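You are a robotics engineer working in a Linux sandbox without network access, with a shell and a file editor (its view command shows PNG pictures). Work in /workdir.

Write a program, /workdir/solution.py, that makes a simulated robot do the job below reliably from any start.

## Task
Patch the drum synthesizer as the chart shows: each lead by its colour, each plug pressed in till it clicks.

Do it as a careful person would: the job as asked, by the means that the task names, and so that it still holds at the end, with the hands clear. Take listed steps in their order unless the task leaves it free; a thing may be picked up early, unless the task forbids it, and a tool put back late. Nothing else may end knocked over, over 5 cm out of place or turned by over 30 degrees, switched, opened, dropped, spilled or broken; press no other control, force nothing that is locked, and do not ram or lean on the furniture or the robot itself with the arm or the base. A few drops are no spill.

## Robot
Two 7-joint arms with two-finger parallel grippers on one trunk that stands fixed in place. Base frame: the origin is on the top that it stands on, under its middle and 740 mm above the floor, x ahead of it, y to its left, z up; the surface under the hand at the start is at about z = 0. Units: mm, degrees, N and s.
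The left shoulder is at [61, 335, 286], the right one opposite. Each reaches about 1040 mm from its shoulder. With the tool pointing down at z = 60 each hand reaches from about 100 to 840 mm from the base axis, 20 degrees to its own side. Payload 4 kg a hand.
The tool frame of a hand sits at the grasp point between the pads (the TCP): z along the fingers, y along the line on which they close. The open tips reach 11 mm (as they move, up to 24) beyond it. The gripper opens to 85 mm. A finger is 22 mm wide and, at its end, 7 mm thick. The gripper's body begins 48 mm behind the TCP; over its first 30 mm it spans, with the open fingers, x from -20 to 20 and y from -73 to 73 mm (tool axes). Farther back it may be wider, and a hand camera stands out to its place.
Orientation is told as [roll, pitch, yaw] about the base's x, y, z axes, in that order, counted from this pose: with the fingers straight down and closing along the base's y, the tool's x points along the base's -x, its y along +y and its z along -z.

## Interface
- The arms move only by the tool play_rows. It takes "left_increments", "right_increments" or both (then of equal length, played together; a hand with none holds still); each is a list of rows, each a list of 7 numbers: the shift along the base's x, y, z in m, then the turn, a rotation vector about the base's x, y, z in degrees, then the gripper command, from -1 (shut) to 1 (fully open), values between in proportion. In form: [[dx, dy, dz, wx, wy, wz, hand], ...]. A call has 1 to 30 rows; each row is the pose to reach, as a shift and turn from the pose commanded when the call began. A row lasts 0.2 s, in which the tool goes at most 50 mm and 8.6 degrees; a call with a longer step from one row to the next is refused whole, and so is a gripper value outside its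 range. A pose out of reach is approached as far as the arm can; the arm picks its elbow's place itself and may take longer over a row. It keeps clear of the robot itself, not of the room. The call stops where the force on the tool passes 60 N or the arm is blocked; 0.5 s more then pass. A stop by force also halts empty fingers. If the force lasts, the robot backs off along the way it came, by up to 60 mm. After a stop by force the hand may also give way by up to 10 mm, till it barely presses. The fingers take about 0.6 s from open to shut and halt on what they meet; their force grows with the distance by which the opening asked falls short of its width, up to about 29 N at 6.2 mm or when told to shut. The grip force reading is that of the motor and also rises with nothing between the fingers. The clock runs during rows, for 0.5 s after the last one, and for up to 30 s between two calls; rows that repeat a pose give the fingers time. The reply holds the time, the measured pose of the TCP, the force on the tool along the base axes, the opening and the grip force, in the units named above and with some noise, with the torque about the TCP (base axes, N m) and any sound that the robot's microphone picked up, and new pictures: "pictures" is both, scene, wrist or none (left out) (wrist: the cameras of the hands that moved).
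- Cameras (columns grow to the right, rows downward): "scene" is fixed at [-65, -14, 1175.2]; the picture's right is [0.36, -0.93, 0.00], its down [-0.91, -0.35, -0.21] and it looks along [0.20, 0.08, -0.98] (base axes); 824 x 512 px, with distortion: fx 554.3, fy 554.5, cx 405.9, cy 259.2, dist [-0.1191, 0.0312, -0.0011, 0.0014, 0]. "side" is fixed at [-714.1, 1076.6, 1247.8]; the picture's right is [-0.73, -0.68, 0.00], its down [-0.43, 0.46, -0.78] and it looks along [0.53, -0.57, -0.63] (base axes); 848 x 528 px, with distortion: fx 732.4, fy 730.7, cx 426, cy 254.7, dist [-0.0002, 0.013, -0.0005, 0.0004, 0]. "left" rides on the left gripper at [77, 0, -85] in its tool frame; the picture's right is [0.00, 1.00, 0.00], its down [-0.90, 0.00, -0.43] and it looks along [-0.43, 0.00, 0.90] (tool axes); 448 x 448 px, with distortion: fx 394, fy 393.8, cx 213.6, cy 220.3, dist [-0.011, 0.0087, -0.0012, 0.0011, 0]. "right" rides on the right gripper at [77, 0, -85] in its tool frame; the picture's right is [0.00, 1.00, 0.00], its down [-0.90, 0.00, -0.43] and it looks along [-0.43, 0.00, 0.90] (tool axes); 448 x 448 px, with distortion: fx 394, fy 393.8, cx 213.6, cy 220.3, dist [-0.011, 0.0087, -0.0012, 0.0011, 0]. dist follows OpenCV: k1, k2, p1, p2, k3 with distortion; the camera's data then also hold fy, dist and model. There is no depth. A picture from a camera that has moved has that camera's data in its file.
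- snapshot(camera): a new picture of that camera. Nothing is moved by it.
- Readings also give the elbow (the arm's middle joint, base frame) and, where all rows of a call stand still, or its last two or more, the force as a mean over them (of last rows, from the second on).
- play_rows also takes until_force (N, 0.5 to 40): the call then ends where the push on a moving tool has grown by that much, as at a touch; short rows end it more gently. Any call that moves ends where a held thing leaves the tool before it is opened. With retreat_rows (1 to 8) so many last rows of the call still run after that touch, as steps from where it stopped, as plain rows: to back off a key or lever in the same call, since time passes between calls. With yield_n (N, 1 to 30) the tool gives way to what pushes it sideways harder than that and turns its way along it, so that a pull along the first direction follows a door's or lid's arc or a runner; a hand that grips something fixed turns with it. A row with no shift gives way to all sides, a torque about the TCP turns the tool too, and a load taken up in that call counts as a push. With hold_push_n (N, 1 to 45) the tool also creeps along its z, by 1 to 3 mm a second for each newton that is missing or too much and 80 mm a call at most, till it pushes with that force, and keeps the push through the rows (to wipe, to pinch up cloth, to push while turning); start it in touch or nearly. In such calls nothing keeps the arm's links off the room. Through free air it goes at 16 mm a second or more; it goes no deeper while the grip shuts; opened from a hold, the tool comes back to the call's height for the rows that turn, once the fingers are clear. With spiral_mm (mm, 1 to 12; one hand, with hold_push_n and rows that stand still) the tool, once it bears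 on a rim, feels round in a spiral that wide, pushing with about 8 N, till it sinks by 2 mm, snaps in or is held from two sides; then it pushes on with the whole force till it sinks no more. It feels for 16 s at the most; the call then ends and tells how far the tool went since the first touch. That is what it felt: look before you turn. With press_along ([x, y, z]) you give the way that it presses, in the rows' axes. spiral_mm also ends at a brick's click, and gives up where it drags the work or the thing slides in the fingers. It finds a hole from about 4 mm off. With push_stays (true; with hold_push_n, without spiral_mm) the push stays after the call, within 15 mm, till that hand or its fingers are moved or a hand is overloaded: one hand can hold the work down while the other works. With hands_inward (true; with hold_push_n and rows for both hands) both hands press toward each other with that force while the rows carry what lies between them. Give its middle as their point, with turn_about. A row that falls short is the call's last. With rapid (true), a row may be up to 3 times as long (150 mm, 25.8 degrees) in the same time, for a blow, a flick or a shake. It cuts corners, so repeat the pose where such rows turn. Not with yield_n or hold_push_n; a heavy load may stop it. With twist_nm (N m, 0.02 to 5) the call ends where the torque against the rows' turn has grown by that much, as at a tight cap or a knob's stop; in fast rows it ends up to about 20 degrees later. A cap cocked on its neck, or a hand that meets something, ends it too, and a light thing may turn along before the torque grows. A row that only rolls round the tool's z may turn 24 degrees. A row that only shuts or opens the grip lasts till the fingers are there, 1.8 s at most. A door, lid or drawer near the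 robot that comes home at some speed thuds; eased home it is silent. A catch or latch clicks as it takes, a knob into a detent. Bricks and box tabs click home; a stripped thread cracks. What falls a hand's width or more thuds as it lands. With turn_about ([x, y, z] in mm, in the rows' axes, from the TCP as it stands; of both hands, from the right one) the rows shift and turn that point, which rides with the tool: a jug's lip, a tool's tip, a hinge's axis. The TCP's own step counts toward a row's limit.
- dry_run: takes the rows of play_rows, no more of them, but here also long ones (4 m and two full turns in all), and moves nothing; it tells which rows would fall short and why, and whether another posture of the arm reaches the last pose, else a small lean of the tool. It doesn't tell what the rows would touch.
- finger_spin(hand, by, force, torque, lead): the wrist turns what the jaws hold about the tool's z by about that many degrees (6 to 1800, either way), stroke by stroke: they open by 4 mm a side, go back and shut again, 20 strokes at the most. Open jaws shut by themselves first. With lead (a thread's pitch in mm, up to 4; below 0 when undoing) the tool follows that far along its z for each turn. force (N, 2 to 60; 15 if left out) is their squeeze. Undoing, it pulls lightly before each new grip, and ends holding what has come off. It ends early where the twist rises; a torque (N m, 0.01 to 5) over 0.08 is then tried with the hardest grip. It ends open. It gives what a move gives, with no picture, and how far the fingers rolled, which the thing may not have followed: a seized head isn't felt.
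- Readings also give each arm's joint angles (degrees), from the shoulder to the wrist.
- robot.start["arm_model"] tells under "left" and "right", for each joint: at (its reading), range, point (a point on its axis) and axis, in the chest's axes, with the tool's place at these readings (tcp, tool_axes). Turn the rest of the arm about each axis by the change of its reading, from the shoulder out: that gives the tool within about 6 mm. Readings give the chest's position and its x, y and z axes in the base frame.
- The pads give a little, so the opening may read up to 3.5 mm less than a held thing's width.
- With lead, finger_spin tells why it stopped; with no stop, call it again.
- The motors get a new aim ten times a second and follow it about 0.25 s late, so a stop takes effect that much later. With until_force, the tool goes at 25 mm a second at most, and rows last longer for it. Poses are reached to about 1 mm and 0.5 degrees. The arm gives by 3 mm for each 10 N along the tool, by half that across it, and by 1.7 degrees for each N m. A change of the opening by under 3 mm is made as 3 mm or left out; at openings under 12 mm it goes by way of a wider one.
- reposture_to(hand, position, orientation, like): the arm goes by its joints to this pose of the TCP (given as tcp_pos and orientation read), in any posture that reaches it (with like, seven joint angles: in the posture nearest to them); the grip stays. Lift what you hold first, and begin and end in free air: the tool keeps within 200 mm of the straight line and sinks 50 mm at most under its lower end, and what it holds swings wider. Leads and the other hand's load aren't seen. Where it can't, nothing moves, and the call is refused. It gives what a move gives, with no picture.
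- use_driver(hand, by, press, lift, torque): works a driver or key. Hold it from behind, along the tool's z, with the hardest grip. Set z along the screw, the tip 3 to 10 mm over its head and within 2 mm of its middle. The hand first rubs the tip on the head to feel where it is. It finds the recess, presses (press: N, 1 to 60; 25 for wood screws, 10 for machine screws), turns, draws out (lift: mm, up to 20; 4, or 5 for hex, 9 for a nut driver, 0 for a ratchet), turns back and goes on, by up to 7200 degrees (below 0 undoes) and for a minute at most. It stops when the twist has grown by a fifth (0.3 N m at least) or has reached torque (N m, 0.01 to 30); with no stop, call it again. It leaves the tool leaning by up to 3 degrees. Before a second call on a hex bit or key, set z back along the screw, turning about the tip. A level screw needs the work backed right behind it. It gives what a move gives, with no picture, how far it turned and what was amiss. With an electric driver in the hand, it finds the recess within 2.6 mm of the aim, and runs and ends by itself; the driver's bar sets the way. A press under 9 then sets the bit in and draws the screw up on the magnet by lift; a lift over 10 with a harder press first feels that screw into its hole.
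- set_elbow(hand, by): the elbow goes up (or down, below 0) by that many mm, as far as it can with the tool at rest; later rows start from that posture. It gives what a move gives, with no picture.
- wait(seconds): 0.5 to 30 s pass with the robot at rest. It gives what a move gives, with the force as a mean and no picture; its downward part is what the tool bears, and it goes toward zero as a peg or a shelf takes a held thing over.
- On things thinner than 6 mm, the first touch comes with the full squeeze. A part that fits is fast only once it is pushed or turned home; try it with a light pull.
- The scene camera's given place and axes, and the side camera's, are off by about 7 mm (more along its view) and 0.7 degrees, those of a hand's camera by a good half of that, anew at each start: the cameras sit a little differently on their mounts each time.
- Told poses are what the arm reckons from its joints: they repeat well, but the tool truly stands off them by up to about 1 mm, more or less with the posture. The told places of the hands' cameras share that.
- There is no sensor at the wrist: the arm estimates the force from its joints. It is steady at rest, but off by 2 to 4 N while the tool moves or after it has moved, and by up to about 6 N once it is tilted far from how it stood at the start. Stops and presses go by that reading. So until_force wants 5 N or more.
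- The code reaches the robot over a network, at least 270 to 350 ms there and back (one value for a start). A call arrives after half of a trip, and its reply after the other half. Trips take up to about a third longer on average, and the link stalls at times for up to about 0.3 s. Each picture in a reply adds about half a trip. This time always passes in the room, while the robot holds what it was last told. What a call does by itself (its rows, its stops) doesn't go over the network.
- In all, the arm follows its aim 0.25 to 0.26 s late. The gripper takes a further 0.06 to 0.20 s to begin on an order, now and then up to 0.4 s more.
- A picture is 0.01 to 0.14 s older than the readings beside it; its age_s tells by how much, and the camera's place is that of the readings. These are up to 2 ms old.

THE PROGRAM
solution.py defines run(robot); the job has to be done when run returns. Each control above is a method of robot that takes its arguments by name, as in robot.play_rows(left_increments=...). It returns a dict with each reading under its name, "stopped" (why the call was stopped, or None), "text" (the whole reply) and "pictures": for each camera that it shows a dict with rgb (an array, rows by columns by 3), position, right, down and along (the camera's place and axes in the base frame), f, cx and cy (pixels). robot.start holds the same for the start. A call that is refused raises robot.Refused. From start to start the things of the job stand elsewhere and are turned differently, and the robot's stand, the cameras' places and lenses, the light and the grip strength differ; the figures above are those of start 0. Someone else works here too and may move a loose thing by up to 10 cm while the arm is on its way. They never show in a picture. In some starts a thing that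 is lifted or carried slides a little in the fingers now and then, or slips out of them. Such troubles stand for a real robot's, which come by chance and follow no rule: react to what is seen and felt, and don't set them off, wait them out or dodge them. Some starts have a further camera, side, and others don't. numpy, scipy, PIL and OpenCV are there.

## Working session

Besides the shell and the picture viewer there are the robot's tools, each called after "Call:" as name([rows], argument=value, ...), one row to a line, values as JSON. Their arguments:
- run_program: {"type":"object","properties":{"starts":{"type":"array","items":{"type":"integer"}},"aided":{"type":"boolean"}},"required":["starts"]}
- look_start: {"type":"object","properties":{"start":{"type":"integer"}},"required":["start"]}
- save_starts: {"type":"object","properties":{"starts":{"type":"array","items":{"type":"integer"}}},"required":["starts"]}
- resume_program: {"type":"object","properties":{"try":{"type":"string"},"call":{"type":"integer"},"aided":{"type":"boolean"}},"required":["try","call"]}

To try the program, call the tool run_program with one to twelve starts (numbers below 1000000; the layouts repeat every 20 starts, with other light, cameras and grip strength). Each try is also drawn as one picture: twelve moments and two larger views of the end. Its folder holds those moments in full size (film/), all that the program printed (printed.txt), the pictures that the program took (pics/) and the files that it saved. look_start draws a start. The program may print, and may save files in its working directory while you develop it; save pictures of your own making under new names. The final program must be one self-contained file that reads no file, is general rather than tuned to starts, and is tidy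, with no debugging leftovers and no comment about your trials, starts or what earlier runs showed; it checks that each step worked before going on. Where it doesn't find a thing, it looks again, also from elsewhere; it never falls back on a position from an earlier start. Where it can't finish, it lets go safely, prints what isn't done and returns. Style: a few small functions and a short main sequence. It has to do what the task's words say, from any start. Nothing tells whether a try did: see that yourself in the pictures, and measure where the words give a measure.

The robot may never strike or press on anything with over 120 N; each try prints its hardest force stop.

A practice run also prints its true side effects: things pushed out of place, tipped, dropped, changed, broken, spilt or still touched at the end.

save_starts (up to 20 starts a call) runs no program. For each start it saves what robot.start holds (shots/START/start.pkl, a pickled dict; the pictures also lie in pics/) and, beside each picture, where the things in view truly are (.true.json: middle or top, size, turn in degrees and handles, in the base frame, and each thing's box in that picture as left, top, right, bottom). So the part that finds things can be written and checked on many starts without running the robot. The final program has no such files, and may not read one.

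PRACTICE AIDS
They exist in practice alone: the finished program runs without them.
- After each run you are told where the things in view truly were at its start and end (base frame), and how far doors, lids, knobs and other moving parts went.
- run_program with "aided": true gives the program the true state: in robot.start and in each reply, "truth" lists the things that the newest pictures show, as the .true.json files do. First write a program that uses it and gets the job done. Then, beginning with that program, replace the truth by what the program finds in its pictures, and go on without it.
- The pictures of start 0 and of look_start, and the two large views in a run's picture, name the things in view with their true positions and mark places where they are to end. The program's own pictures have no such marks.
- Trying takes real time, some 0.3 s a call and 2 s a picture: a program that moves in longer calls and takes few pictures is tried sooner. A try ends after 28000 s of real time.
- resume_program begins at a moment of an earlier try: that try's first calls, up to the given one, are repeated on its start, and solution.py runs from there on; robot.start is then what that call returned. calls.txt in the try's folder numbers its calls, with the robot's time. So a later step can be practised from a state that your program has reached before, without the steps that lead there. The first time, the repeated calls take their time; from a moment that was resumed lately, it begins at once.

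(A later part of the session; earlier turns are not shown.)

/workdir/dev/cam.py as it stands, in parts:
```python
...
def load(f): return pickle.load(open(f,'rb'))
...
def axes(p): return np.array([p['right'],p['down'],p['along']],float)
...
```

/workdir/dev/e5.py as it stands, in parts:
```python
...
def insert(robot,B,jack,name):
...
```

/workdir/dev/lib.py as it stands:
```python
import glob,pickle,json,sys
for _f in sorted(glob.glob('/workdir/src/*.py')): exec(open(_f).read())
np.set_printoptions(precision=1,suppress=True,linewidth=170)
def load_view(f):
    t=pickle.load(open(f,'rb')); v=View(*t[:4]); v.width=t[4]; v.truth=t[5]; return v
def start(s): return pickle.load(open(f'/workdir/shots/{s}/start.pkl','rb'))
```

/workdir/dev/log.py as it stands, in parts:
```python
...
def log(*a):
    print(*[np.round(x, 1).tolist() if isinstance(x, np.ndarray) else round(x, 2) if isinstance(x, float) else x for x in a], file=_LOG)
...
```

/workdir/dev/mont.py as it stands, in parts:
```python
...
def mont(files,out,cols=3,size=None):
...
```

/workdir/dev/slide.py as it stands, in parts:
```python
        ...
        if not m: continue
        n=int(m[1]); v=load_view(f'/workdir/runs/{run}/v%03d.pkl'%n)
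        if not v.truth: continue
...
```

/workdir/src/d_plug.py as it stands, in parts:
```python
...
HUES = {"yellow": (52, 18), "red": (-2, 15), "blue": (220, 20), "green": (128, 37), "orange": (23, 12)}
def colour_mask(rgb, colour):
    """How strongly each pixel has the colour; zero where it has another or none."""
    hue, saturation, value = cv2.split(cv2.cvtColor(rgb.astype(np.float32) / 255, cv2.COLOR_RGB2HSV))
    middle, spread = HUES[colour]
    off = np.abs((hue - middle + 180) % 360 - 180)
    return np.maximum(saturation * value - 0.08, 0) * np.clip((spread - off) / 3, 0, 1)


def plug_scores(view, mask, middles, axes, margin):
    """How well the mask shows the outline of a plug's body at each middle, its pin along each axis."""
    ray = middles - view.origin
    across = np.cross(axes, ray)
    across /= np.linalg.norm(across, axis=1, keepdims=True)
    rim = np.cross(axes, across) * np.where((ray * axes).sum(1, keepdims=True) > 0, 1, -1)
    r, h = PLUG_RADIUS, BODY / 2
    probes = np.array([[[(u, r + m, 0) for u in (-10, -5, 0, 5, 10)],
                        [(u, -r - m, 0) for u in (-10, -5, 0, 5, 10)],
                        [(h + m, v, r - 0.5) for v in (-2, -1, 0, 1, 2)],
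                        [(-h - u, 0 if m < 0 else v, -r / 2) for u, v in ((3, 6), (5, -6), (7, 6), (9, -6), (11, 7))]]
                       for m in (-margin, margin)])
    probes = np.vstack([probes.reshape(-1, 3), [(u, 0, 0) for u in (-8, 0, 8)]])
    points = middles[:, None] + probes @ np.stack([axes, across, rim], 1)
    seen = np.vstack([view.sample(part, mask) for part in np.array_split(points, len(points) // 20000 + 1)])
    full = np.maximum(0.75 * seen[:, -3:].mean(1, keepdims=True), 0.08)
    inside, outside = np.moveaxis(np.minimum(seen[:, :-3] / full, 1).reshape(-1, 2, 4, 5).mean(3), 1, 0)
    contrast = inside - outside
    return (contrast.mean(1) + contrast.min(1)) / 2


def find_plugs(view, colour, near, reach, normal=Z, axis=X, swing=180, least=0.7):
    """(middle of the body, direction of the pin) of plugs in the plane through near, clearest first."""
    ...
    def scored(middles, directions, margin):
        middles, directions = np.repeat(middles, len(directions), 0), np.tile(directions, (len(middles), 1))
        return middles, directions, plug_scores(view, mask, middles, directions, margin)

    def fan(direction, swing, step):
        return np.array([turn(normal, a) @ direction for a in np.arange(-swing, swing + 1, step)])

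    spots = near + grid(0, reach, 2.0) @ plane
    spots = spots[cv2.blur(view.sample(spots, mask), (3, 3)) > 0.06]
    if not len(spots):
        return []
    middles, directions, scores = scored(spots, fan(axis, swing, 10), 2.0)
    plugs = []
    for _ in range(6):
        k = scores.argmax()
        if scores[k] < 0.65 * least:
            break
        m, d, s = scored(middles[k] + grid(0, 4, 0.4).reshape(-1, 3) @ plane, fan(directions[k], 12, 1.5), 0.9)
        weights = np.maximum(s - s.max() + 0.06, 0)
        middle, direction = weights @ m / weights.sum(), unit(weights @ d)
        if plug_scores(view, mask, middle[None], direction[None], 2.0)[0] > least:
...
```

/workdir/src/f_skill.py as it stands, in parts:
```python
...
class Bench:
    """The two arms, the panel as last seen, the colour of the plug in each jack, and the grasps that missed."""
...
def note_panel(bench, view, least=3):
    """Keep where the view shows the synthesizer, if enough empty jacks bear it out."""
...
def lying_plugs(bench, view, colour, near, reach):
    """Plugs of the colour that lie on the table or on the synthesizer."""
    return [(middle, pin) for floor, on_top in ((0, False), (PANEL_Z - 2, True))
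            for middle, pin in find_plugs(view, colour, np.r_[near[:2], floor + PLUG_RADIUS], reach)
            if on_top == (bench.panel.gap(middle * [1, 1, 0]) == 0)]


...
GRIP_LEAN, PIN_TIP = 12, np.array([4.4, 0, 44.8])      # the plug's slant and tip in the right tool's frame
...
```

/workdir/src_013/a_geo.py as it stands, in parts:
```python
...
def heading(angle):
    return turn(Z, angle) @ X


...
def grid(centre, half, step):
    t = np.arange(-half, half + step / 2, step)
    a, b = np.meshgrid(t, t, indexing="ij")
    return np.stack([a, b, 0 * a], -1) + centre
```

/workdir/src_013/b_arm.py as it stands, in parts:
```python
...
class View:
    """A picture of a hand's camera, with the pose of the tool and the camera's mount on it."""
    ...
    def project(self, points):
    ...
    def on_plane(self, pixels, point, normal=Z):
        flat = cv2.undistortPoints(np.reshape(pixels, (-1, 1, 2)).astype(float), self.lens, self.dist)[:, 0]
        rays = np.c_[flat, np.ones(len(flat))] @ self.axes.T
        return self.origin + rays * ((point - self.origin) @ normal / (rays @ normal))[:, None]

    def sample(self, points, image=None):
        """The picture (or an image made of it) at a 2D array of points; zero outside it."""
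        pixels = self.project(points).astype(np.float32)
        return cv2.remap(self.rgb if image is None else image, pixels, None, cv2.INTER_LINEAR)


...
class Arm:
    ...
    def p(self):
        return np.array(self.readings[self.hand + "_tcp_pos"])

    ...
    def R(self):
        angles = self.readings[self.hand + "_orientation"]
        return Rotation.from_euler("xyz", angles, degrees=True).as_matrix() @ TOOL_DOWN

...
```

```bash
cd /workdir && cat > dev/t15.py <<'E'
exec(open('/workdir/dev/lib.py').read())
for n in (170,182,197,211,214,216,220):
    v=load_view(f'/workdir/runs/014_start312/v{n}.pkl')
    pred=v.tcp+v.R@PIN_TIP+25*Z
    for t in v.truth:
        if 'red patch plug' in t['name'] and t['centre'][1]>120: print(n,np.array(t['centre'])-pred,{k:t[k] for k in t if k not in('name','box')})
        if 'synth' in t['name']: print(n,'synth',t['centre'])
E
python3 dev/t15.py; python3 dev/mont.py 4 330 runs/014_start312/v170.png runs/014_start312/v197.png runs/014_start312/v211.png runs/014_start312/v214.png runs/014_start312/v216.png runs/014_start312/v220.png runs/014_start312/s206.png runs/014_start312/s208.png; cat dev/mont.py
```

```text
170 [-0.3  0.4  1.9] {'centre': [202.0, 247.0, 122.0], 'size': [12.0, 12.0, 50.0], 'yaw': -17.0, 'tilt': 0, 'foot_top_z': [97.0, 147.0]}
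170 synth [241.0, 108.0, 32.0]
182 [-0.6  0.   4.3] {'centre': [200.0, 246.0, 124.0], 'size': [12.0, 12.0, 50.0], 'yaw': -17.0, 'tilt': 0, 'foot_top_z': [99.0, 149.0]}
182 synth [241.0, 108.0, 32.0]
197 [-0.8  0.3  4.7] {'centre': [200.0, 246.0, 125.0], 'size': [12.0, 12.0, 50.0], 'yaw': -16.0, 'tilt': 1, 'foot_top_z': [100.0, 150.0]}
197 synth [241.0, 108.0, 32.0]
211 [-2.2  1.3 -0.3] {'centre': [256.0, 137.0, 199.0], 'size': [12.0, 12.0, 50.0], 'yaw': -15.0, 'tilt': 26, 'foot_top_z': [174.0, 225.0]}
211 synth [281.0, 22.0, 109.0]
214 [-2.2  0.5 -4.6] {'centre': [200.0, 246.0, 122.0], 'size': [12.0, 12.0, 50.0], 'yaw': -11.0, 'tilt': 13, 'foot_top_z': [96.0, 148.0]}
214 synth [241.0, 122.0, 32.0]
216 [-2.   0.5 -5.2] {'centre': [213.0, 216.0, 140.0], 'size': [12.0, 12.0, 50.0], 'yaw': -1.0, 'tilt': 13, 'foot_top_z': [114.0, 166.0]}
216 synth [241.0, 122.0, 32.0]
220 [-2.4  0.4 -5.3] {'centre': [255.0, 137.0, 195.0], 'size': [12.0, 12.0, 50.0], 'yaw': 1.0, 'tilt': 13, 'foot_top_z': [169.0, 221.0]}
220 synth [241.0, 122.0, 32.0]
import sys,cv2,numpy as np
def mont(files,out,cols=3,size=None):
    ims=[cv2.imread(f) if isinstance(f,str) else f for f in files]
    if size: ims=[cv2.resize(i,(int(i.shape[1]*size/i.shape[0]),size),interpolation=cv2.INTER_CUBIC if size>i.shape[0] else cv2.INTER_AREA) for i in ims]
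    h=max(i.shape[0] for i in ims); w=max(i.shape[1] for i in ims)
    rows=(len(ims)+cols-1)//cols
    o=np.zeros((rows*h,cols*w,3),np.uint8)
    for k,i in enumerate(ims):
        i=i.copy()
        if isinstance(files[k],str): cv2.putText(i,files[k].split('/')[-1][:-4],(4,14),0,0.5,(255,0,255),1)
        o[k//cols*h:k//cols*h+i.shape[0],k%cols*w:k%cols*w+i.shape[1]]=i
    cv2.imwrite(out,o)
if __name__=='__main__':
    mont(sys.argv[3:],'/workdir/w/a.png',int(sys.argv[1]),int(sys.argv[2]))
```

View /workdir/w/a.png

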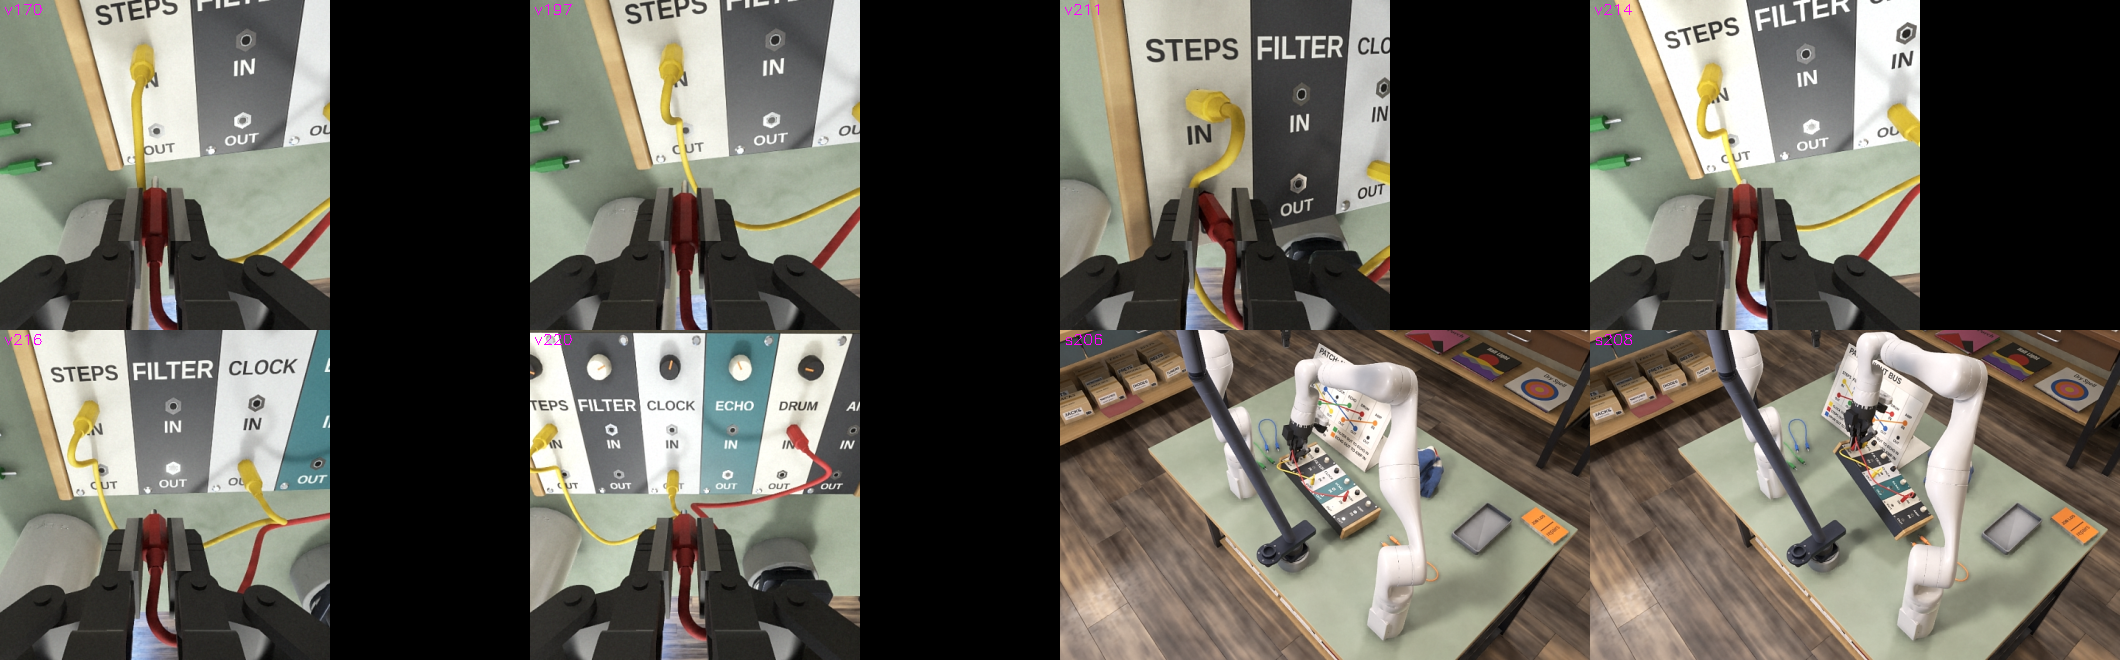

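```bash
cd /workdir && for r in 516 1001; do grep -n -i -E 'stopped' runs/014_start$r/log.txt | grep -v -E 'it sank|changed by as much|snap' | sed 's/_logged_look\///; s/next_step\///; s/, /,/g; s/ q\[[^]]*\]//g' | cut -c1-330; done; grep -h -o -E 'stopped in row [0-9]+ \([a-z]+ hand\): [^;]*' runs/014_start*/log.txt | sed 's/row [0-9]*//; s/[0-9.]\+ /N /g' | sort | uniq -c | sort -rn | cut -c1-200; grep -h -o 'heard.*' runs/01[34]_start*/log.txt | cut -c1-40| sort | uniq -c
```

```text
    121 stopped in  (right hand): it sank and bears again, or is held from two sides
     14 stopped in  (right hand): the force on the tool changed by as much as was asked
      2 stopped in  (right hand): the force on the tool passed its limit at N N (the readings are from after the stop)
      1 stopped in  (left hand): the held thing left the tool
      6 heard: pop
      3 heard: snap
    161 heard: snap stopped in row 10 (right han
      1 heard: snap stopped in row 12 (right han
      1 heard: snap stopped in row 13 (right han
      2 heard: snap stopped in row 14 (right han
      3 heard: snap stopped in row 15 (right han
     27 heard: snap stops so far: 1, the hardest
      7 heard: thud
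      1 heard: thud, thud
```

```bash
cd /workdir
cat > dev/hov.py <<'E'
exec(open('/workdir/dev/lib.py').read())
import re
sys.path.insert(0,'/workdir/dev'); from mont import mont
def hovers(run):
    n=None; out={}
    for l in open(run+'/log.txt'):
        m=re.match(r'(\d+) t',l)
        if m: n=int(m[1])
        if l.startswith('AIM'): out.setdefault(int(l.split()[1]),n)
    return out
if __name__=='__main__':
    ims=[]
    runs=sorted(glob.glob('/workdir/runs/014_start*'))+sorted(glob.glob('/workdir/runs/013_start*'))[4:8]
    runs=[r for r in runs if len(hovers(r))==10]
    for j in (1,9,3,7):
        for run in runs:
            v=load_view(run+'/v%03d.pkl'%hovers(run)[j])
            hole=v.tcp+v.R@PIN_TIP-45*Z
            x,y=v.project(hole).astype(int)
            im=np.ascontiguousarray(np.pad(v.rgb,((100,100),(100,100),(0,0)))[y-40:y+170,x+35:x+165,::-1])
            cv2.circle(im,(65,140),3,(255,0,255),1); cv2.putText(im,run.split('start')[1],(2,12),0,0.45,(255,0,255),1)
            ims.append(im)
    mont(ims,'/workdir/w/a.png',len(runs))
E
python3 dev/hov.py
```

```text
(no output)
```

View /workdir/w/a.png

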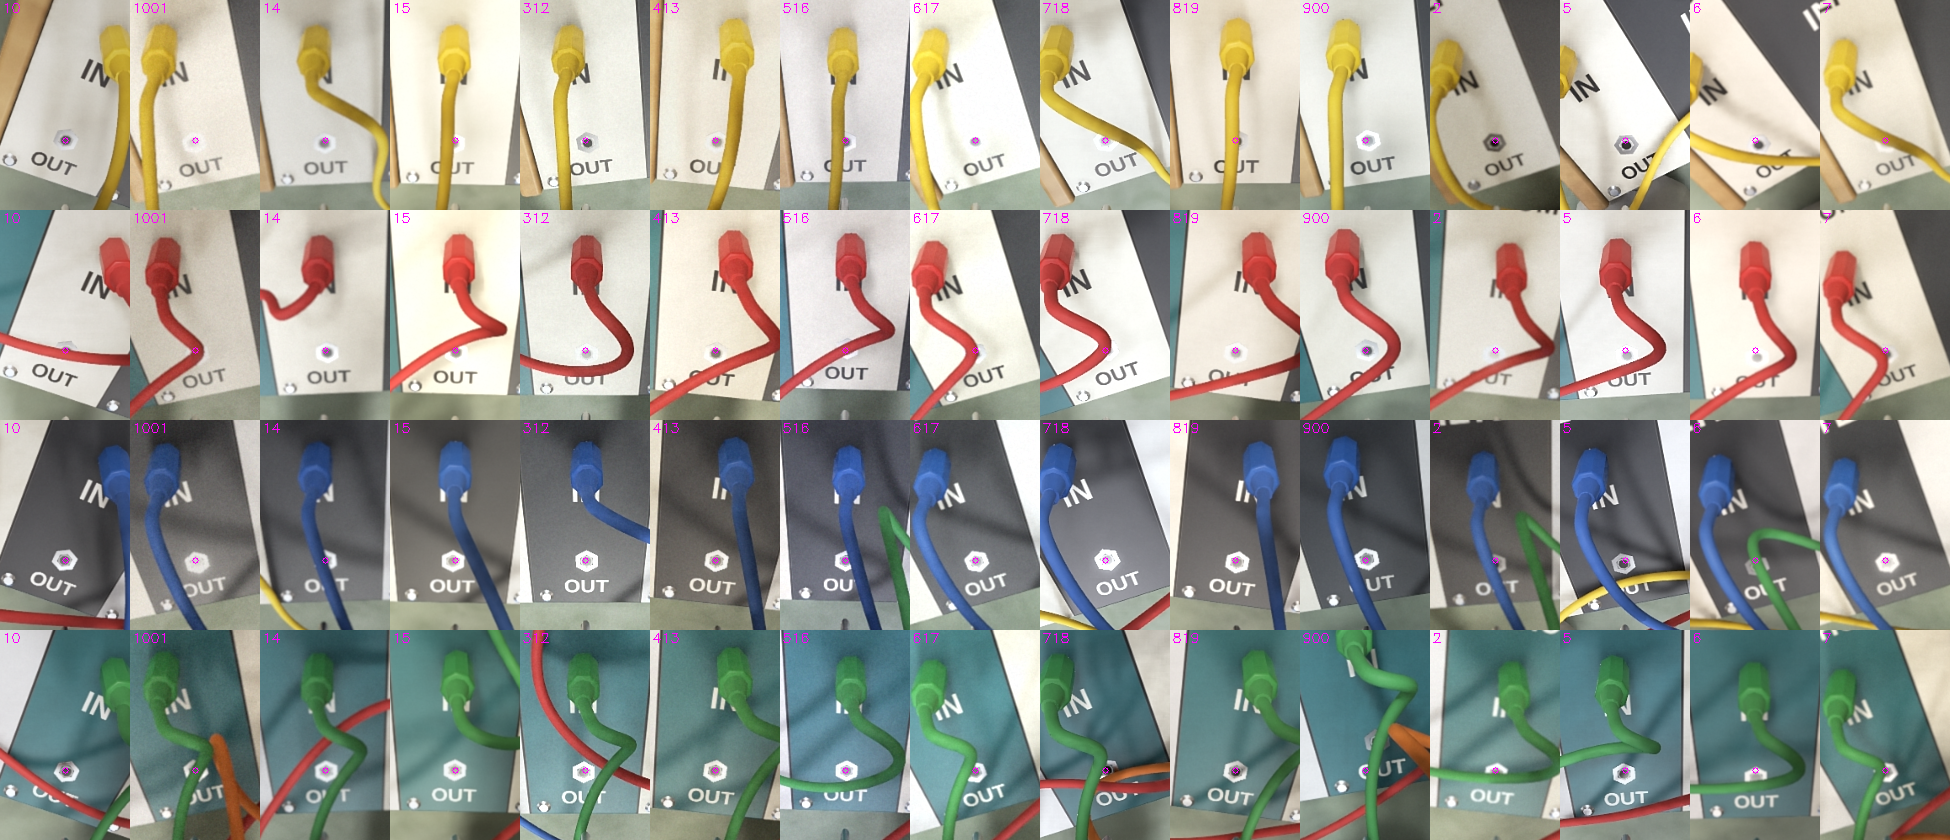

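View /workdir/runs/014_start312/v012.png

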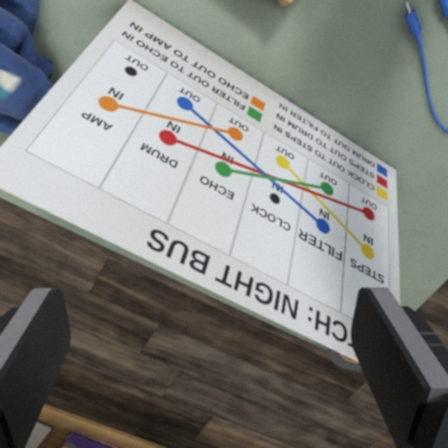

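```bash
cd /workdir && awk '/^[0-9]+ t/{n=$1} n>=366 && n<=470' runs/014_start900/log.txt | grep -E 'look|TROUBLE|GRASP|grip|put_down' | sed 's/_logged_look\///; s/next_step\///; s/attempt\///; s/patch_lead\///; s/, /,/g; s/ q\[[^]]*\]//g' | cut -c1-150 | grep -v travel | head -50; python3 dev/slide.py runs/014_start{10,413,516,617,718,819,900,1001} 2>&1 | cut -c1-200 | head -40
```

```text
368 t782 find_lead/look_from/grip l p[290.0,-170.4,299.9] F[-1,0,-1] w85.3
369 t783 look_from/look l p[290.0,-170.4,299.9] F[-1,0,-1] w85.3
371 t786 find_lead/look l p[240.0,-170.0,299.5] F[0,-1,0] w85.3
373 t793 look_from/look l p[339.8,429.9,329.8] F[0,0,1] w85.3
376 t801 find_lead/look_from/grip r p[450.2,-99.8,350.1] F[1,0,0] w85.3
377 t803 look_from/look r p[450.2,-99.8,350.1] F[1,0,0] w85.3
380 t812 look_from/look l p[429.9,219.7,379.6] F[0,1,0] w85.3
382 t816 find_lead/look l p[429.8,169.9,380.1] F[0,1,0] w85.3
385 t828 look_from/look r p[249.9,79.8,330.3] F[0,-1,0] w85.3
387 t834 look_from/look r p[400.1,-420.0,330.4] F[0,0,0] w85.3
TROUBLE next_step orange no plug of the lead was found within reach
391 t845 look_from/look l p[290.0,-170.1,299.4] F[0,1,0] w85.3
393 t848 find_lead/look l p[240.3,-169.7,299.8] F[0,0,0] w85.3
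395 t855 look_from/look l p[339.7,429.8,330.0] F[0,0,1] w85.3
398 t862 look_from/look r p[449.9,-100.2,350.2] F[1,0,-1] w85.3
401 t872 look_from/look l p[430.2,220.5,379.7] F[-1,2,0] w85.3
403 t875 find_lead/look l p[430.0,169.9,380.5] F[0,2,0] w85.3
406 t887 look_from/look r p[250.3,79.8,330.4] F[1,0,1] w85.3
408 t894 look_from/look r p[399.7,-419.7,329.9] F[0,0,1] w85.3
TROUBLE next_step orange no plug of the lead was found within reach
412 t904 look_from/look l p[289.9,-170.0,300.4] F[0,1,0] w85.3
414 t908 find_lead/look l p[240.3,-170.0,300.1] F[1,-1,0] w85.3
416 t914 look_from/look l p[340.6,430.0,329.7] F[0,-1,0] w85.3
419 t922 look_from/look r p[450.1,-99.6,350.2] F[2,-1,1] w85.3
421 t925 find_lead/look r p[449.5,-149.7,350.7] F[2,-1,0] w85.3
424 t934 look_from/look l p[429.8,220.3,379.9] F[0,1,0] w85.3
426 t938 find_lead/look l p[429.8,170.0,380.2] F[0,1,0] w85.3
429 t950 look_from/look r p[250.3,79.6,329.7] F[1,0,2] w85.3
431 t956 look_from/look r p[399.9,-420.0,330.2] F[0,0,0] w85.3
TROUBLE next_step orange no plug of the lead was found within reach
435 t967 look_from/look l p[290.1,-169.8,299.7] F[2,1,0] w85.3
437 t970 find_lead/look l p[240.1,-169.7,300.2] F[0,1,0] w85.3
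GRASP [271.2,-206.8,6.0] [-0.0,1.0,0.0] 26 -1 0 0 0
440 t977 pick_up/look l p[271.2,-181.0,70.3] F[0,0,0] w14.0
443 t983 pick_up/grip l p[271.7,-180.6,25.7] F[0,-1,0] w3.2
451 t1000 hand_over/look r p[435.6,-39.6,509.9] F[2,-1,1] w31.7
454 t1006 hand_over/grip r p[381.2,-42.8,434.8] F[1,-1,2] w11.9
455 t1008 hand_over/grip l p[401.7,-22.6,388.8] F[-1,0,0] w24.1
463 t1020 catch_other_end/look l p[402.4,81.8,188.0] F[-1,2,1] w50.0
465 t1022 catch_other_end/look l p[341.6,82.7,189.8] F[0,0,0] w50.0
467 t1025 catch_other_end/look l p[393.6,-0.8,183.3] F[-1,1,0] w33.8
469 t1028 catch_other_end/look l p[358.4,0.4,184.2] F[0,0,0] w33.8
runs/014_start10
Traceback (most recent call last):
  File "/workdir/dev/slide.py", line 5, in <module>
    for l in open(f'/workdir/runs/{run}/log.txt'):
             ~~~~^^^^^^^^^^^^^^^^^^^^^^^^^^^^^^^^
FileNotFoundError: [Errno 2] No such file or directory: '/workdir/runs/runs/014_start10/log.txt'
```

```bash
cd /workdir && python3 dev/slide.py 014_start{10,413,516,617,718,819,900,1001} 2>&1 | cut -c1-200 | head -30; cat > dev/t16.py <<'E'
exec(open('/workdir/dev/lib.py').read())
log=lambda *a:0
class R: pass
r=R(); r.start=start(0); b=Bench(r)
v=load_view('/workdir/runs/014_start900/v015.pkl'); print(note_panel(b,v,5),b.panel.centre)
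for n in (369,371,377,380,382,387,391,393,435,437):
    v=load_view(f'/workdir/runs/014_start900/v{n}.pkl')
    mid=v.on_plane([224,190],0*Z)[0]
    print(n,[(m.round(1).tolist(),p.round(1).tolist()) for m,p in lying_plugs(b,v,'orange',mid,330)],[t['centre'] for t in v.truth if 'orange patch plug' in t['name']])
E
python3 dev/t16.py; python3 dev/mont.py 4 448 runs/014_start900/v{369,371,377,380}.png
```

```text
014_start10
  moved 117 hand_over/_logged_look/ orange [ 235. -207.  275. -207.] [ 253. -209.  275. -207.]
  moved 206 hand_over/_logged_look/ green [143. 326. 181. 313.] [249. 361. 261. 345.]
  moved 292 look_from/_logged_look/ green [249. 361. 261. 345.] [325. 526. 339. 448.]
  in right: 58:-1,20/0 63:-1,21/0 86:-2,20/0 89:-2,20/0 141:-1,19/1 146:-2,20/1 169:-1,20/0 172:-1,21/0 230:-1,21/0 235:-1,21/0 256:-2,21/1 259:-2,21/1 335:-1,21/1 340:-2,20/0 361:-2,20/0 364:-1,20/0 
014_start413
  moved 203 look_from/_logged_look/ blue [218. 394. 257. 388.] [237. 413. 343. 424.]
  moved 308 look_from/_logged_look/ green [141. 359. 181. 359.] [266. 488. 340. 445.]
  in right: 58:-2,20/0 63:-2,20/0 86:-1,21/0 89:-1,20/1 141:-1,19/0 146:-1,19/0 167:-2,22/1 170:-2,21/0 246:-2,21/1 251:-2,21/1 272:-3,21/1 275:-2,20/1 351:-2,21/1 356:-1,21/0 377:-2,21/0 380:-2,21/0 
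014_start516
  moved 289 look_from/_logged_look/ green [153. 320. 192. 312.] [297. 483. 342. 445.]
  in right: 58:-1,20/0 63:-0,20/0 87:-1,20/1 90:-1,20/1 143:-2,20/1 148:-2,21/1 169:-0,21/1 172:-0,21/0 227:-2,21/1 232:-2,21/1 253:-1,20/1 256:-2,21/0 332:-1,21/1 337:-1,21/1 358:-1,21/0 361:-1,21/1 
014_start617
  moved 117 hand_over/_logged_look/ orange [ 235. -207.  275. -207.] [ 255. -209.  275. -207.]
  moved 203 look_from/_logged_look/ blue [217. 393. 256. 389.] [232. 408. 344. 427.]
  moved 308 look_from/_logged_look/ green [144. 317. 183. 325.] [181. 326. 349. 428.]
  in right: 58:-2,19/0 63:-2,19/0 86:-1,19/0 89:-1,19/0 141:-1,19/0 146:-2,20/0 167:-1,19/0 170:-2,18/0 246:-1,20/1 251:-2,19/0 272:-1,19/1 275:-2,18/1 351:-1,19/0 356:-1,19/0 377:-1,19/0 380:-1,18/0 
014_start718
  moved 285 look_from/_logged_look/ green [164. 334. 204. 334.] [274. 478. 339. 445.]
  in right: 58:-1,20/0 63:0,19/0 84:-1,19/0 87:-2,20/0 139:-1,21/1 144:-1,21/0 165:0,20/1 168:0,20/1 223:-1,21/1 228:-1,19/0 249:-1,20/0 252:-1,20/0 328:-1,20/1 333:-1,20/0 354:-1,20/0 357:-1,20/0 409
014_start819
  moved 288 look_from/_logged_look/ green [146. 386. 184. 396.] [192. 427. 333. 446.]
  in right: 58:-2,20/0 63:-2,20/0 86:-2,20/1 89:-1,20/1 141:-2,21/1 146:-1,22/1 167:-2,21/1 170:-2,21/1 226:-2,22/0 231:-2,22/0 252:-3,23/1 255:-2,22/1 331:-2,20/1 336:-2,20/1 357:-2,21/0 360:-1,21/0 
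014_start900
  moved 115 hand_over/_logged_look/ orange [ 232. -207.  272. -205.] [ 256. -209.  272. -205.]
  moved 285 look_from/_logged_look/ green [145. 345. 185. 346.] [212. 450. 334. 455.]
  in right: 58:-1,20/0 63:-1,21/0 84:-1,21/0 87:-1,20/0 139:-0,20/1 144:-1,21/1 165:-1,20/1 168:-1,20/0 223:-1,20/0 228:-1,19/0 249:-1,21/1 252:-1,20/0 328:-0,20/1 333:-1,21/1 354:-1,20/1 357:-2,20/0 
014_start1001
  moved 116 hand_over/_logged_look/ orange [ 235. -207.  275. -207.] [ 260. -213.  276. -207.]
  moved 202 look_from/_logged_look/ blue [227. 343. 267. 345.] [252. 399. 345. 429.]
True [203.6  44.3  50. ]
369 [([255.2, -210.1, 6.0], [0.1, 1.0, 0.0]), ([271.5, -206.8, 6.0], [-0.0, 1.0, 0.0])] [[256.0, -209.0, 6.0], [272.0, -205.0, 6.0]]
371 [] [[256.0, -209.0, 6.0], [272.0, -205.0, 6.0]]
377 [] [[256.0, -209.0, 6.0], [272.0, -205.0, 6.0]]
380 [([521.3, 139.4, 6.0], [0.2, -1.0, 0.0])] [[256.0, -209.0, 6.0], [272.0, -205.0, 6.0]]
382 [([142.6, 200.0, 54.0], [-1.0, -0.2, 0.0])] [[256.0, -209.0, 6.0], [272.0, -205.0, 6.0]]
387 [] [[256.0, -209.0, 6.0], [272.0, -205.0, 6.0]]
391 [([255.4, -210.0, 6.0], [0.1, 1.0, 0.0]), ([271.4, -205.5, 6.0], [-0.0, 1.0, 0.0])] [[256.0, -209.0, 6.0], [272.0, -205.0, 6.0]]
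393 [] [[256.0, -209.0, 6.0], [272.0, -205.0, 6.0]]
435 [([271.2, -206.8, 6.0], [-0.0, 1.0, 0.0]), ([255.1, -210.1, 6.0], [0.1, 1.0, 0.0])] [[256.0, -209.0, 6.0], [272.0, -205.0, 6.0]]
437 [([271.2, -206.5, 6.0], [-0.0, 1.0, 0.0]), ([255.2, -209.8, 6.0], [0.1, 1.0, 0.0]), ([321.0, -104.2, 54.0], [1.0, 0.2, 0.0])] [[256.0, -209.0, 6.0], [272.0, -205.0, 6.0]]
```

View /workdir/w/a.png

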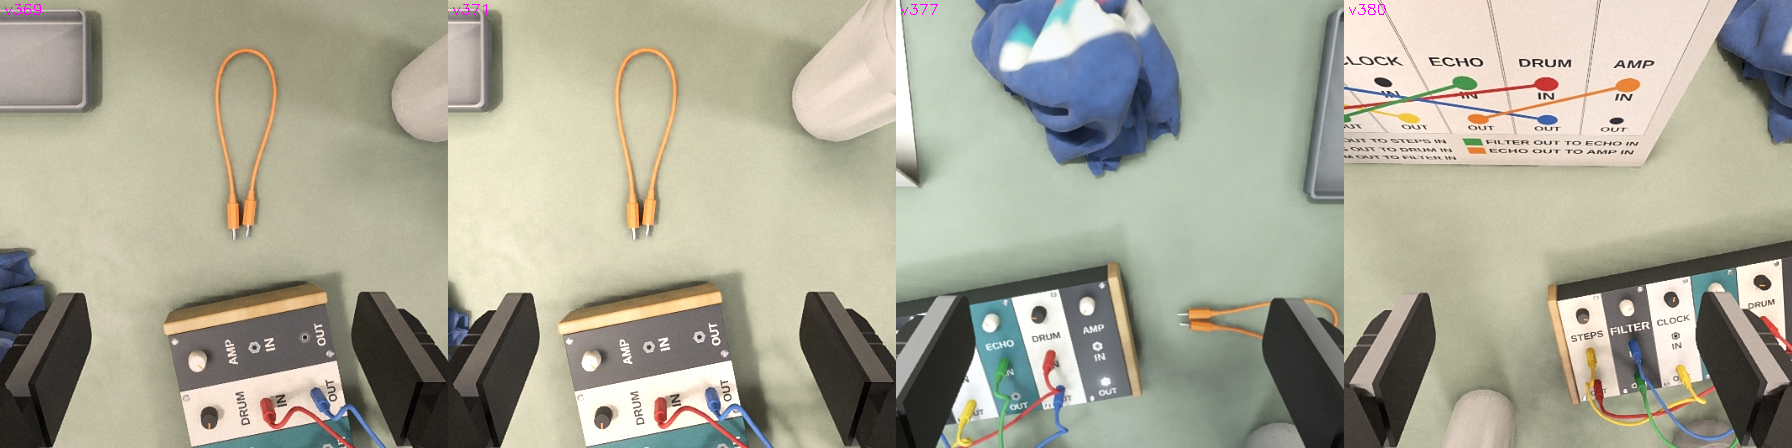

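```bash
cd /workdir && cp -r src src_014 && cat dev/ed.py && cat > dev/evalplug.py <<'E'
# evaluate lying-plug detection on logged table views (truth from aided runs)
import sys
SRC=sys.argv[1]
import glob,pickle,re,time,os
for _f in sorted(glob.glob(f'/workdir/{SRC}/*.py')): exec(open(_f).read())
np.set_printoptions(precision=1,suppress=True,linewidth=170)
def load_view(f):
    t=pickle.load(open(f,'rb')); v=View(*t[:4]); v.width=t[4]; v.truth=t[5]; return v
log=lambda *a:0
class B: pass
tot=dict(true=0,found=0,false=0); errs=[]; near=[]; t0=time.time()
for run in sorted(glob.glob('/workdir/runs/01[34]_start*')):
    lines=open(run+'/log.txt').read().split('\n')
    ns=[int(l.split()[0]) for l in lines if re.match(r'\d+ t\d+ (look_from|find_lead)/_logged_look',l)]
    pn=[int(l.split()[0]) for l in lines if re.match(r'\d+ t\d+ look_from/_logged_look/look r',l)]
    if not pn: continue
    b=B(); b.panel=None; note_panel(b,load_view(run+'/v%03d.pkl'%pn[0]),5)
    ns=[n for n in ns if n>pn[0]][:-1] or [18]
    if '900' not in run: ns=ns[::int(sys.argv[2])]
    else: ns=[n for n in ns if 360<n<395]
    for n in ns:
        v=load_view(run+'/v%03d.pkl'%n); mid=v.on_plane([224,190],0*Z)[0]
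        for col in HUES:
            if col=='yellow' and SRC=='src_014' and 'start8' == run[-6:]: continue
            tr=[np.array(t['centre']) for t in v.truth if col+' patch plug' in t['name']]
            vis=[c for c in tr if c[2]<8 and (lambda p:20<p[0]<428 and 20<p[1]<270)(v.project(c))]
            got=lying_plugs(b,v,col,mid,330)
            for c in vis:
                tot['true']+=1
                d=[np.linalg.norm(m-2*p-c) for m,p in got]
                if d and min(d)<5: tot['found']+=1; errs.append(min(d))
                else: print('miss',run[-12:],n,col,c, np.round(d,1))
            for m,p in got:
                if all(np.linalg.norm((m-c)[:2])>25 for c in tr): tot['false']+=1; near.append((run[-9:],n,col,m.round().tolist()))
print(tot,'err mean %.2f p95 %.2f'%(np.mean(errs),np.percentile(errs,95)),'time %.0f'%(time.time()-t0))
import collections; print(collections.Counter((c,m[2]) for _,_,c,m in near)); print([x for x in near if x[3][2]==6][:12])
E
python3 - <<'E'
import re
p='/workdir/src/d_plug.py'; s=open(p).read()
s=s.replace('''    """How strongly each pixel has the colour; zero where it has another or none."""''','''    """How much more strongly each pixel has the colour than the ground round it; zero where it has another."""''')
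s=s.replace('''    return np.maximum(saturation * value - 0.08, 0) * np.clip((spread - off) / 3, 0, 1)
''','''    chroma = saturation * value
    ground = cv2.morphologyEx(cv2.blur(chroma, (5, 5)), cv2.MORPH_OPEN, np.ones((81, 81)))
    return np.maximum(chroma - np.maximum(ground + 0.03, 0.08), 0) * np.clip((spread - off) / 3, 0, 1)
''')
s=s.replace('''    contrast = inside - outside
    return (contrast.mean(1) + contrast.min(1)) / 2
''','''    contrast = inside - outside
    flank = np.minimum(contrast[:, :2].max(1), contrast[:, :2].min(1) + 0.75)       # the other may touch a plug
    return (contrast.mean(1) + np.minimum(flank, contrast[:, 2:].min(1))) / 2
''')
s=s.replace('''    spots = spots[cv2.blur(view.sample(spots, mask), (3, 3)) > 0.06]
    if not len(spots):
        return []
    middles, directions, scores = scored(spots, fan(axis, swing, 10), 2.0)
''','''    strength = cv2.blur(view.sample(spots, mask), (3, 3)).ravel()
    best = np.argsort(-strength)[:min(3000, (strength > 0.06).sum())]
    if not len(best):
        return []
    middles, directions, scores = scored(spots.reshape(-1, 3)[best], fan(axis, swing, 10), 2.0)
''')
open(p,'w').write(s)
E
(timeout 550 python3 dev/evalplug.py src_014 5 > w/e0.txt 2>&1 &  timeout 550 python3 dev/evalplug.py src 5 > w/e1.txt 2>&1; wait); tail -15 w/e0.txt | cut -c1-600; echo; tail -15 w/e1.txt | cut -c1-600
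```

```text
def sub(f,a,b,n=1):
    f='/workdir/src/'+f; s=open(f).read(); assert a in s,(f,a); open(f,'w').write(s.replace(a,b,n))
def between(f,a,b,new):
    f='/workdir/src/'+f; s=open(f).read(); i=s.index(a); j=s.index(b,i); open(f,'w').write(s[:i]+new+s[j:])
miss s/014_start8 18 red [ 206. -208.    6.] [41.1  5.7]
miss 014_start819 18 yellow [ 303. -157.    6.] [ 5.3 39.8]
miss 014_start819 18 yellow [ 343. -157.    6.] [40.7  5. ]
miss 014_start819 18 red [ 163. -153.    6.] [ 7.1 40.1]
miss 014_start819 18 red [ 203. -151.    6.] [41.   6.7]
miss 014_start819 185 green [184. 396.   6.] [ 5.2 36.3]
miss 014_start900 371 orange [ 256. -209.    6.] []
miss 014_start900 371 orange [ 272. -205.    6.] []
miss 014_start900 387 orange [ 256. -209.    6.] []
miss 014_start900 387 orange [ 272. -205.    6.] []
miss 014_start900 393 orange [ 256. -209.    6.] []
miss 014_start900 393 orange [ 272. -205.    6.] []
{'true': 216, 'found': 140, 'false': 39} err mean 3.94 p95 4.87 time 100
Counter({('red', 6.0): 12, ('yellow', 6.0): 11, ('yellow', 54.0): 8, ('blue', 6.0): 4, ('orange', 6.0): 2, ('orange', 54.0): 1, ('green', 6.0): 1})
[('3_start14', 145, 'yellow', [335.0, -75.0, 6.0]), ('3_start14', 569, 'red', [166.0, 178.0, 6.0]), ('3_start14', 592, 'red', [166.0, 178.0, 6.0]), ('3_start15', 530, 'yellow', [299.0, -140.0, 6.0]), ('3_start15', 530, 'blue', [161.0, -42.0, 6.0]), ('3_start15', 530, 'orange', [165.0, 22.0, 6.0]), ('13_start2', 186, 'red', [161.0, 274.0, 6.0]), ('13_start6', 186, 'yellow', [167.0, 172.0, 6.0]), ('13_start6', 186, 'red', [162.0, 296.0, 6.0]), ('13_start7', 185, 'red', [117.0, 145.0, 6.0]), ('13_start9', 184, 'red', [142.0, 196.0, 6.0]), ('4_start14', 191, 'red', [384.0, -222.0, 6.0])]

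miss s/014_start8 18 yellow [ 304. -200.    6.] [40.2  5.2]
miss s/014_start8 18 yellow [ 344. -200.    6.] [ 5.7 40.4]
miss s/014_start8 18 red [ 166. -208.    6.] [39.3  5.3]
miss s/014_start8 18 red [ 206. -208.    6.] [ 5.9 41. ]
miss 014_start819 18 yellow [ 303. -157.    6.] [ 5.4 39.8 94.3]
miss 014_start819 18 yellow [ 343. -157.    6.] [ 40.7   5.3 112.6]
miss 014_start819 18 red [ 163. -153.    6.] [  7.3  40.1 172.3]
miss 014_start819 18 red [ 203. -151.    6.] [ 41.    6.8 173.1]
miss 014_start819 185 blue [238. 405.   6.] [ 5.1 42.3]
miss 014_start819 185 green [184. 396.   6.] [ 5.5 36.2]
miss 014_start900 371 orange [ 256. -209.    6.] []
miss 014_start900 371 orange [ 272. -205.    6.] []
{'true': 218, 'found': 139, 'false': 192} err mean 3.96 p95 4.91 time 112
Counter({('yellow', 54.0): 45, ('yellow', 6.0): 43, ('red', 6.0): 33, ('orange', 6.0): 16, ('red', 54.0): 14, ('blue', 6.0): 14, ('green', 6.0): 11, ('orange', 54.0): 9, ('blue', 54.0): 4, ('green', 54.0): 3})
[('3_start10', 184, 'green', [222.0, 467.0, 6.0]), ('3_start10', 304, 'yellow', [118.0, 94.0, 6.0]), ('3_start10', 304, 'yellow', [213.0, 155.0, 6.0]), ('3_start10', 304, 'green', [300.0, 380.0, 6.0]), ('3_start10', 336, 'green', [298.0, 379.0, 6.0]), ('3_start10', 457, 'yellow', [121.0, 97.0, 6.0]), ('3_start10', 457, 'yellow', [214.0, 158.0, 6.0]), ('3_start10', 457, 'green', [299.0, 381.0, 6.0]), ('3_start10', 489, 'green', [295.0, 385.0, 6.0]), ('3_start10', 546, 'yellow', [120.0, 97.0, 6.0]), ('3_start14', 18, 'red', [186.0, -378.0, 6.0]), ('3_start14', 145, 'yellow', [380.0, -25.0, 6.0])
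```

```bash
cd /workdir && sed -i 's/m-2\*p-c/m+2*p-c/' dev/evalplug.py && cat > dev/t17.py <<'E'
import sys,glob,pickle
for _f in sorted(glob.glob(f'/workdir/{sys.argv[1]}/*.py')): exec(open(_f).read())
np.set_printoptions(precision=2,suppress=True,linewidth=170)
def load_view(f):
    t=pickle.load(open(f,'rb')); v=View(*t[:4]); v.width=t[4]; v.truth=t[5]; return v
ims=[]
for n in (369,371,377,387):
    v=load_view(f'/workdir/runs/014_start900/v{n}.pkl'); mask=colour_mask(v.rgb,'orange')
    ims.append(np.clip(mask*500,0,255).astype(np.uint8))
    for c in ([255.2,-210.1,6],[271.5,-206.8,6]):
        m=np.array(c)+grid(0,3,0.5).reshape(-1,3); best=0
        for a in range(75,100,3):
            best=max(best,plug_scores(v,mask,m,np.tile(heading(a),(len(m),1)),2.0).max())
        print(n,round(float(best),2),end='; ')
    print(find_plugs(v,'orange',np.array([260,-210,6.]),30))
cv2.imwrite('/workdir/w/a.png',np.hstack(ims))
E
python3 dev/t17.py src_014; python3 dev/t17.py src
```

```text
369 0.91; 369 0.9; [(array([ 271.53, -206.87,    6.  ]), array([-0.03,  1.  ,  0.  ])), (array([ 255.2 , -210.06,    6.  ]), array([0.11, 0.99, 0.  ]))]
371 0.47; 371 0.31; []
377 0.69; 377 0.65; []
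387 0.68; 387 0.65; []
369 0.99; 369 0.99; [(array([ 271.67, -206.95,    6.  ]), array([-0.04,  1.  ,  0.  ])), (array([ 255.15, -210.17,    6.  ]), array([0.1 , 0.99, 0.  ]))]
371 0.71; 371 0.47; []
377 0.93; 377 0.92; [(array([ 254.78, -210.59,    6.  ]), array([0.1 , 0.99, 0.  ])), (array([ 271.64, -207.02,    6.  ]), array([-0.05,  1.  ,  0.  ]))]
387 0.93; 387 0.93; [(array([ 256.76, -207.75,    6.  ]), array([0.15, 0.99, 0.  ])), (array([ 272.82, -204.69,    6.  ]), array([0.01, 1.  , 0.  ]))]
```

View /workdir/w/a.png

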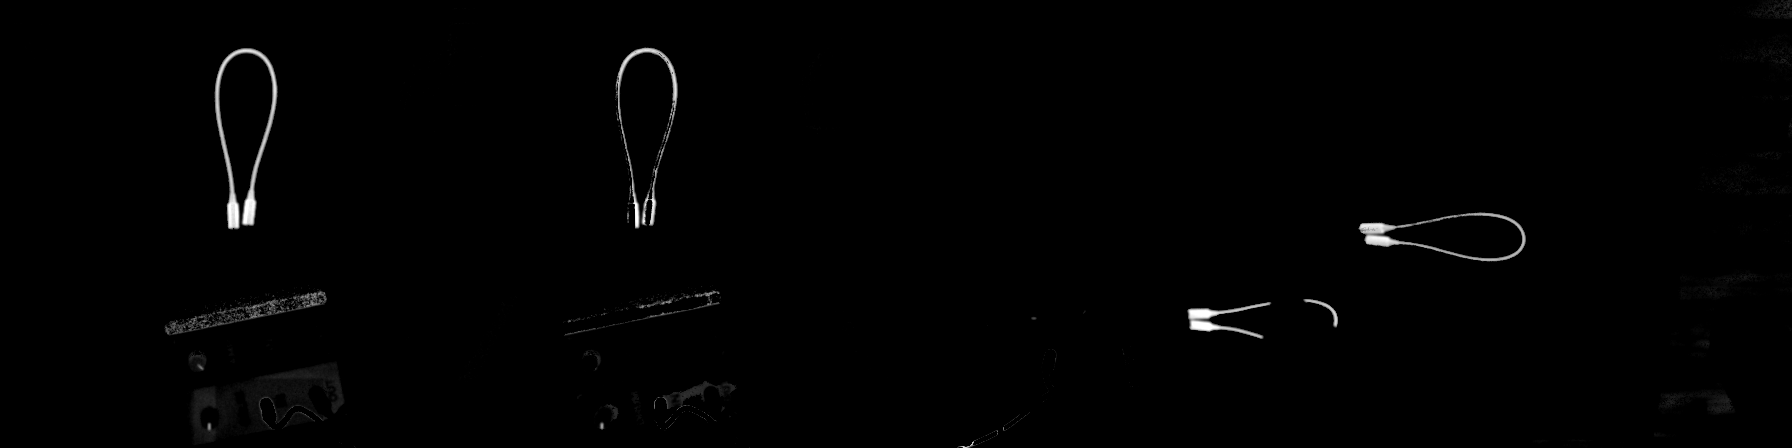

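```bash
cd /workdir && cat > dev/hues.py <<'E'
exec(open('/workdir/dev/lib.py').read())
import re
data={c:[] for c in HUES}
for run in sorted(glob.glob('/workdir/runs/01[234]_start*')):
    for f in sorted(glob.glob(run+'/v*.pkl')):
        v=load_view(f)
        if not v.truth: continue
        for t in v.truth:
            if 'patch plug' not in t['name']: continue
            col=t['name'].split()[0]; c=np.array(t['centre'])
            d=np.linalg.norm(c-v.origin)
            p=v.project(c)
            if not(10<p[0]<438 and 10<p[1]<270) or d>480 or (c-v.origin)@v.axes[:,2]<50: continue
            r=max(1,int(2.5*394/d)); x,y=p.round().astype(int)
            px=v.rgb[y-r:y+r+1,x-r:x+r+1].reshape(-1,3)
            px=px[np.linspace(0,len(px)-1,9).astype(int)]
            for q in px: data[col].append([*q,int(run.split('start')[1]),int(f[-7:-4])])
pickle.dump(data,open('/workdir/w/hues.pkl','wb'))
import matplotlib; matplotlib.use('Agg'); import matplotlib.pyplot as plt
fig,ax=plt.subplots(1,2,figsize=(16,7))
for col,a in data.items():
    a=np.array(a)[:,:3].astype(np.float32); h,s,vv=cv2.cvtColor(a[None]/255,cv2.COLOR_RGB2HSV)[0].T
    k=s*vv>0.2; h=(h+60)%360-60
    ax[0].plot(h[k],vv[k],'.',ms=2,c={'yellow':'gold'}.get(col,col)); 
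    ax[1].plot(h[k],(s*vv)[k],'.',ms=2,c={'yellow':'gold'}.get(col,col)); print(col,k.sum(),np.percentile(h[k],[.5,2,50,98,99.5]))
ax[0].set_xlim(-25,80); ax[0].grid(); ax[1].grid(); plt.tight_layout(); plt.savefig('/workdir/w/a.png',dpi=80)
E
python3 dev/hues.py
```

```text
Traceback (most recent call last):
  File "/workdir/dev/hues.py", line 19, in <module>
    import matplotlib; matplotlib.use('Agg'); import matplotlib.pyplot as plt
    ^^^^^^^^^^^^^^^^^
ModuleNotFoundError: No module named 'matplotlib'
```

```bash
cd /workdir && cat > dev/hueplot.py <<'E'
import pickle,numpy as np,cv2
data=pickle.load(open('/workdir/w/hues.pkl','rb'))
C=dict(yellow=(0,200,220),red=(0,0,220),blue=(220,0,0),green=(0,160,0),orange=(200,0,200))
im=np.full((620,1260,3),255,np.uint8)
for h in range(-20,80,10): cv2.line(im,((h+25)*12,0),((h+25)*12,600),(200,200,200)); cv2.putText(im,str(h),((h+25)*12,615),0,.5,(0,0,0))
for v in range(0,10): cv2.line(im,(0,600-v*59),(1260,600-v*59),(220,220,220))
for col,a in data.items():
    a=np.array(a)[:,:3].astype(np.float32); h,s,vv=cv2.cvtColor(a[None]/255,cv2.COLOR_RGB2HSV)[0].T
    k=s*vv>0.2; h=(h+60)%360-60
    print(col,k.sum(),np.percentile(h[k],[.5,2,50,98,99.5]).round(), 'chroma',np.percentile((s*vv)[k],[2,50,98]).round(2))
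    for x,y in zip(h[k],vv[k]): cv2.circle(im,(int((x+25)*12),int(600-y*590)),1,C[col],-1)
cv2.imwrite('/workdir/w/a.png',im)
E
python3 dev/hueplot.py
```

```text
yellow 7937 [ 41.  43.  47.  60. 219.] chroma [0.33 0.58 0.72]
red 7189 [-3. -1.  3. 16. 44.] chroma [0.33 0.5  0.65]
blue 5143 [-19.  -7. 219. 223. 226.] chroma [0.22 0.37 0.51]
green 5345 [108. 112. 124. 136. 214.] chroma [0.21 0.28 0.37]
orange 6686 [22. 23. 28. 36. 40.] chroma [0.44 0.6  0.74]
```

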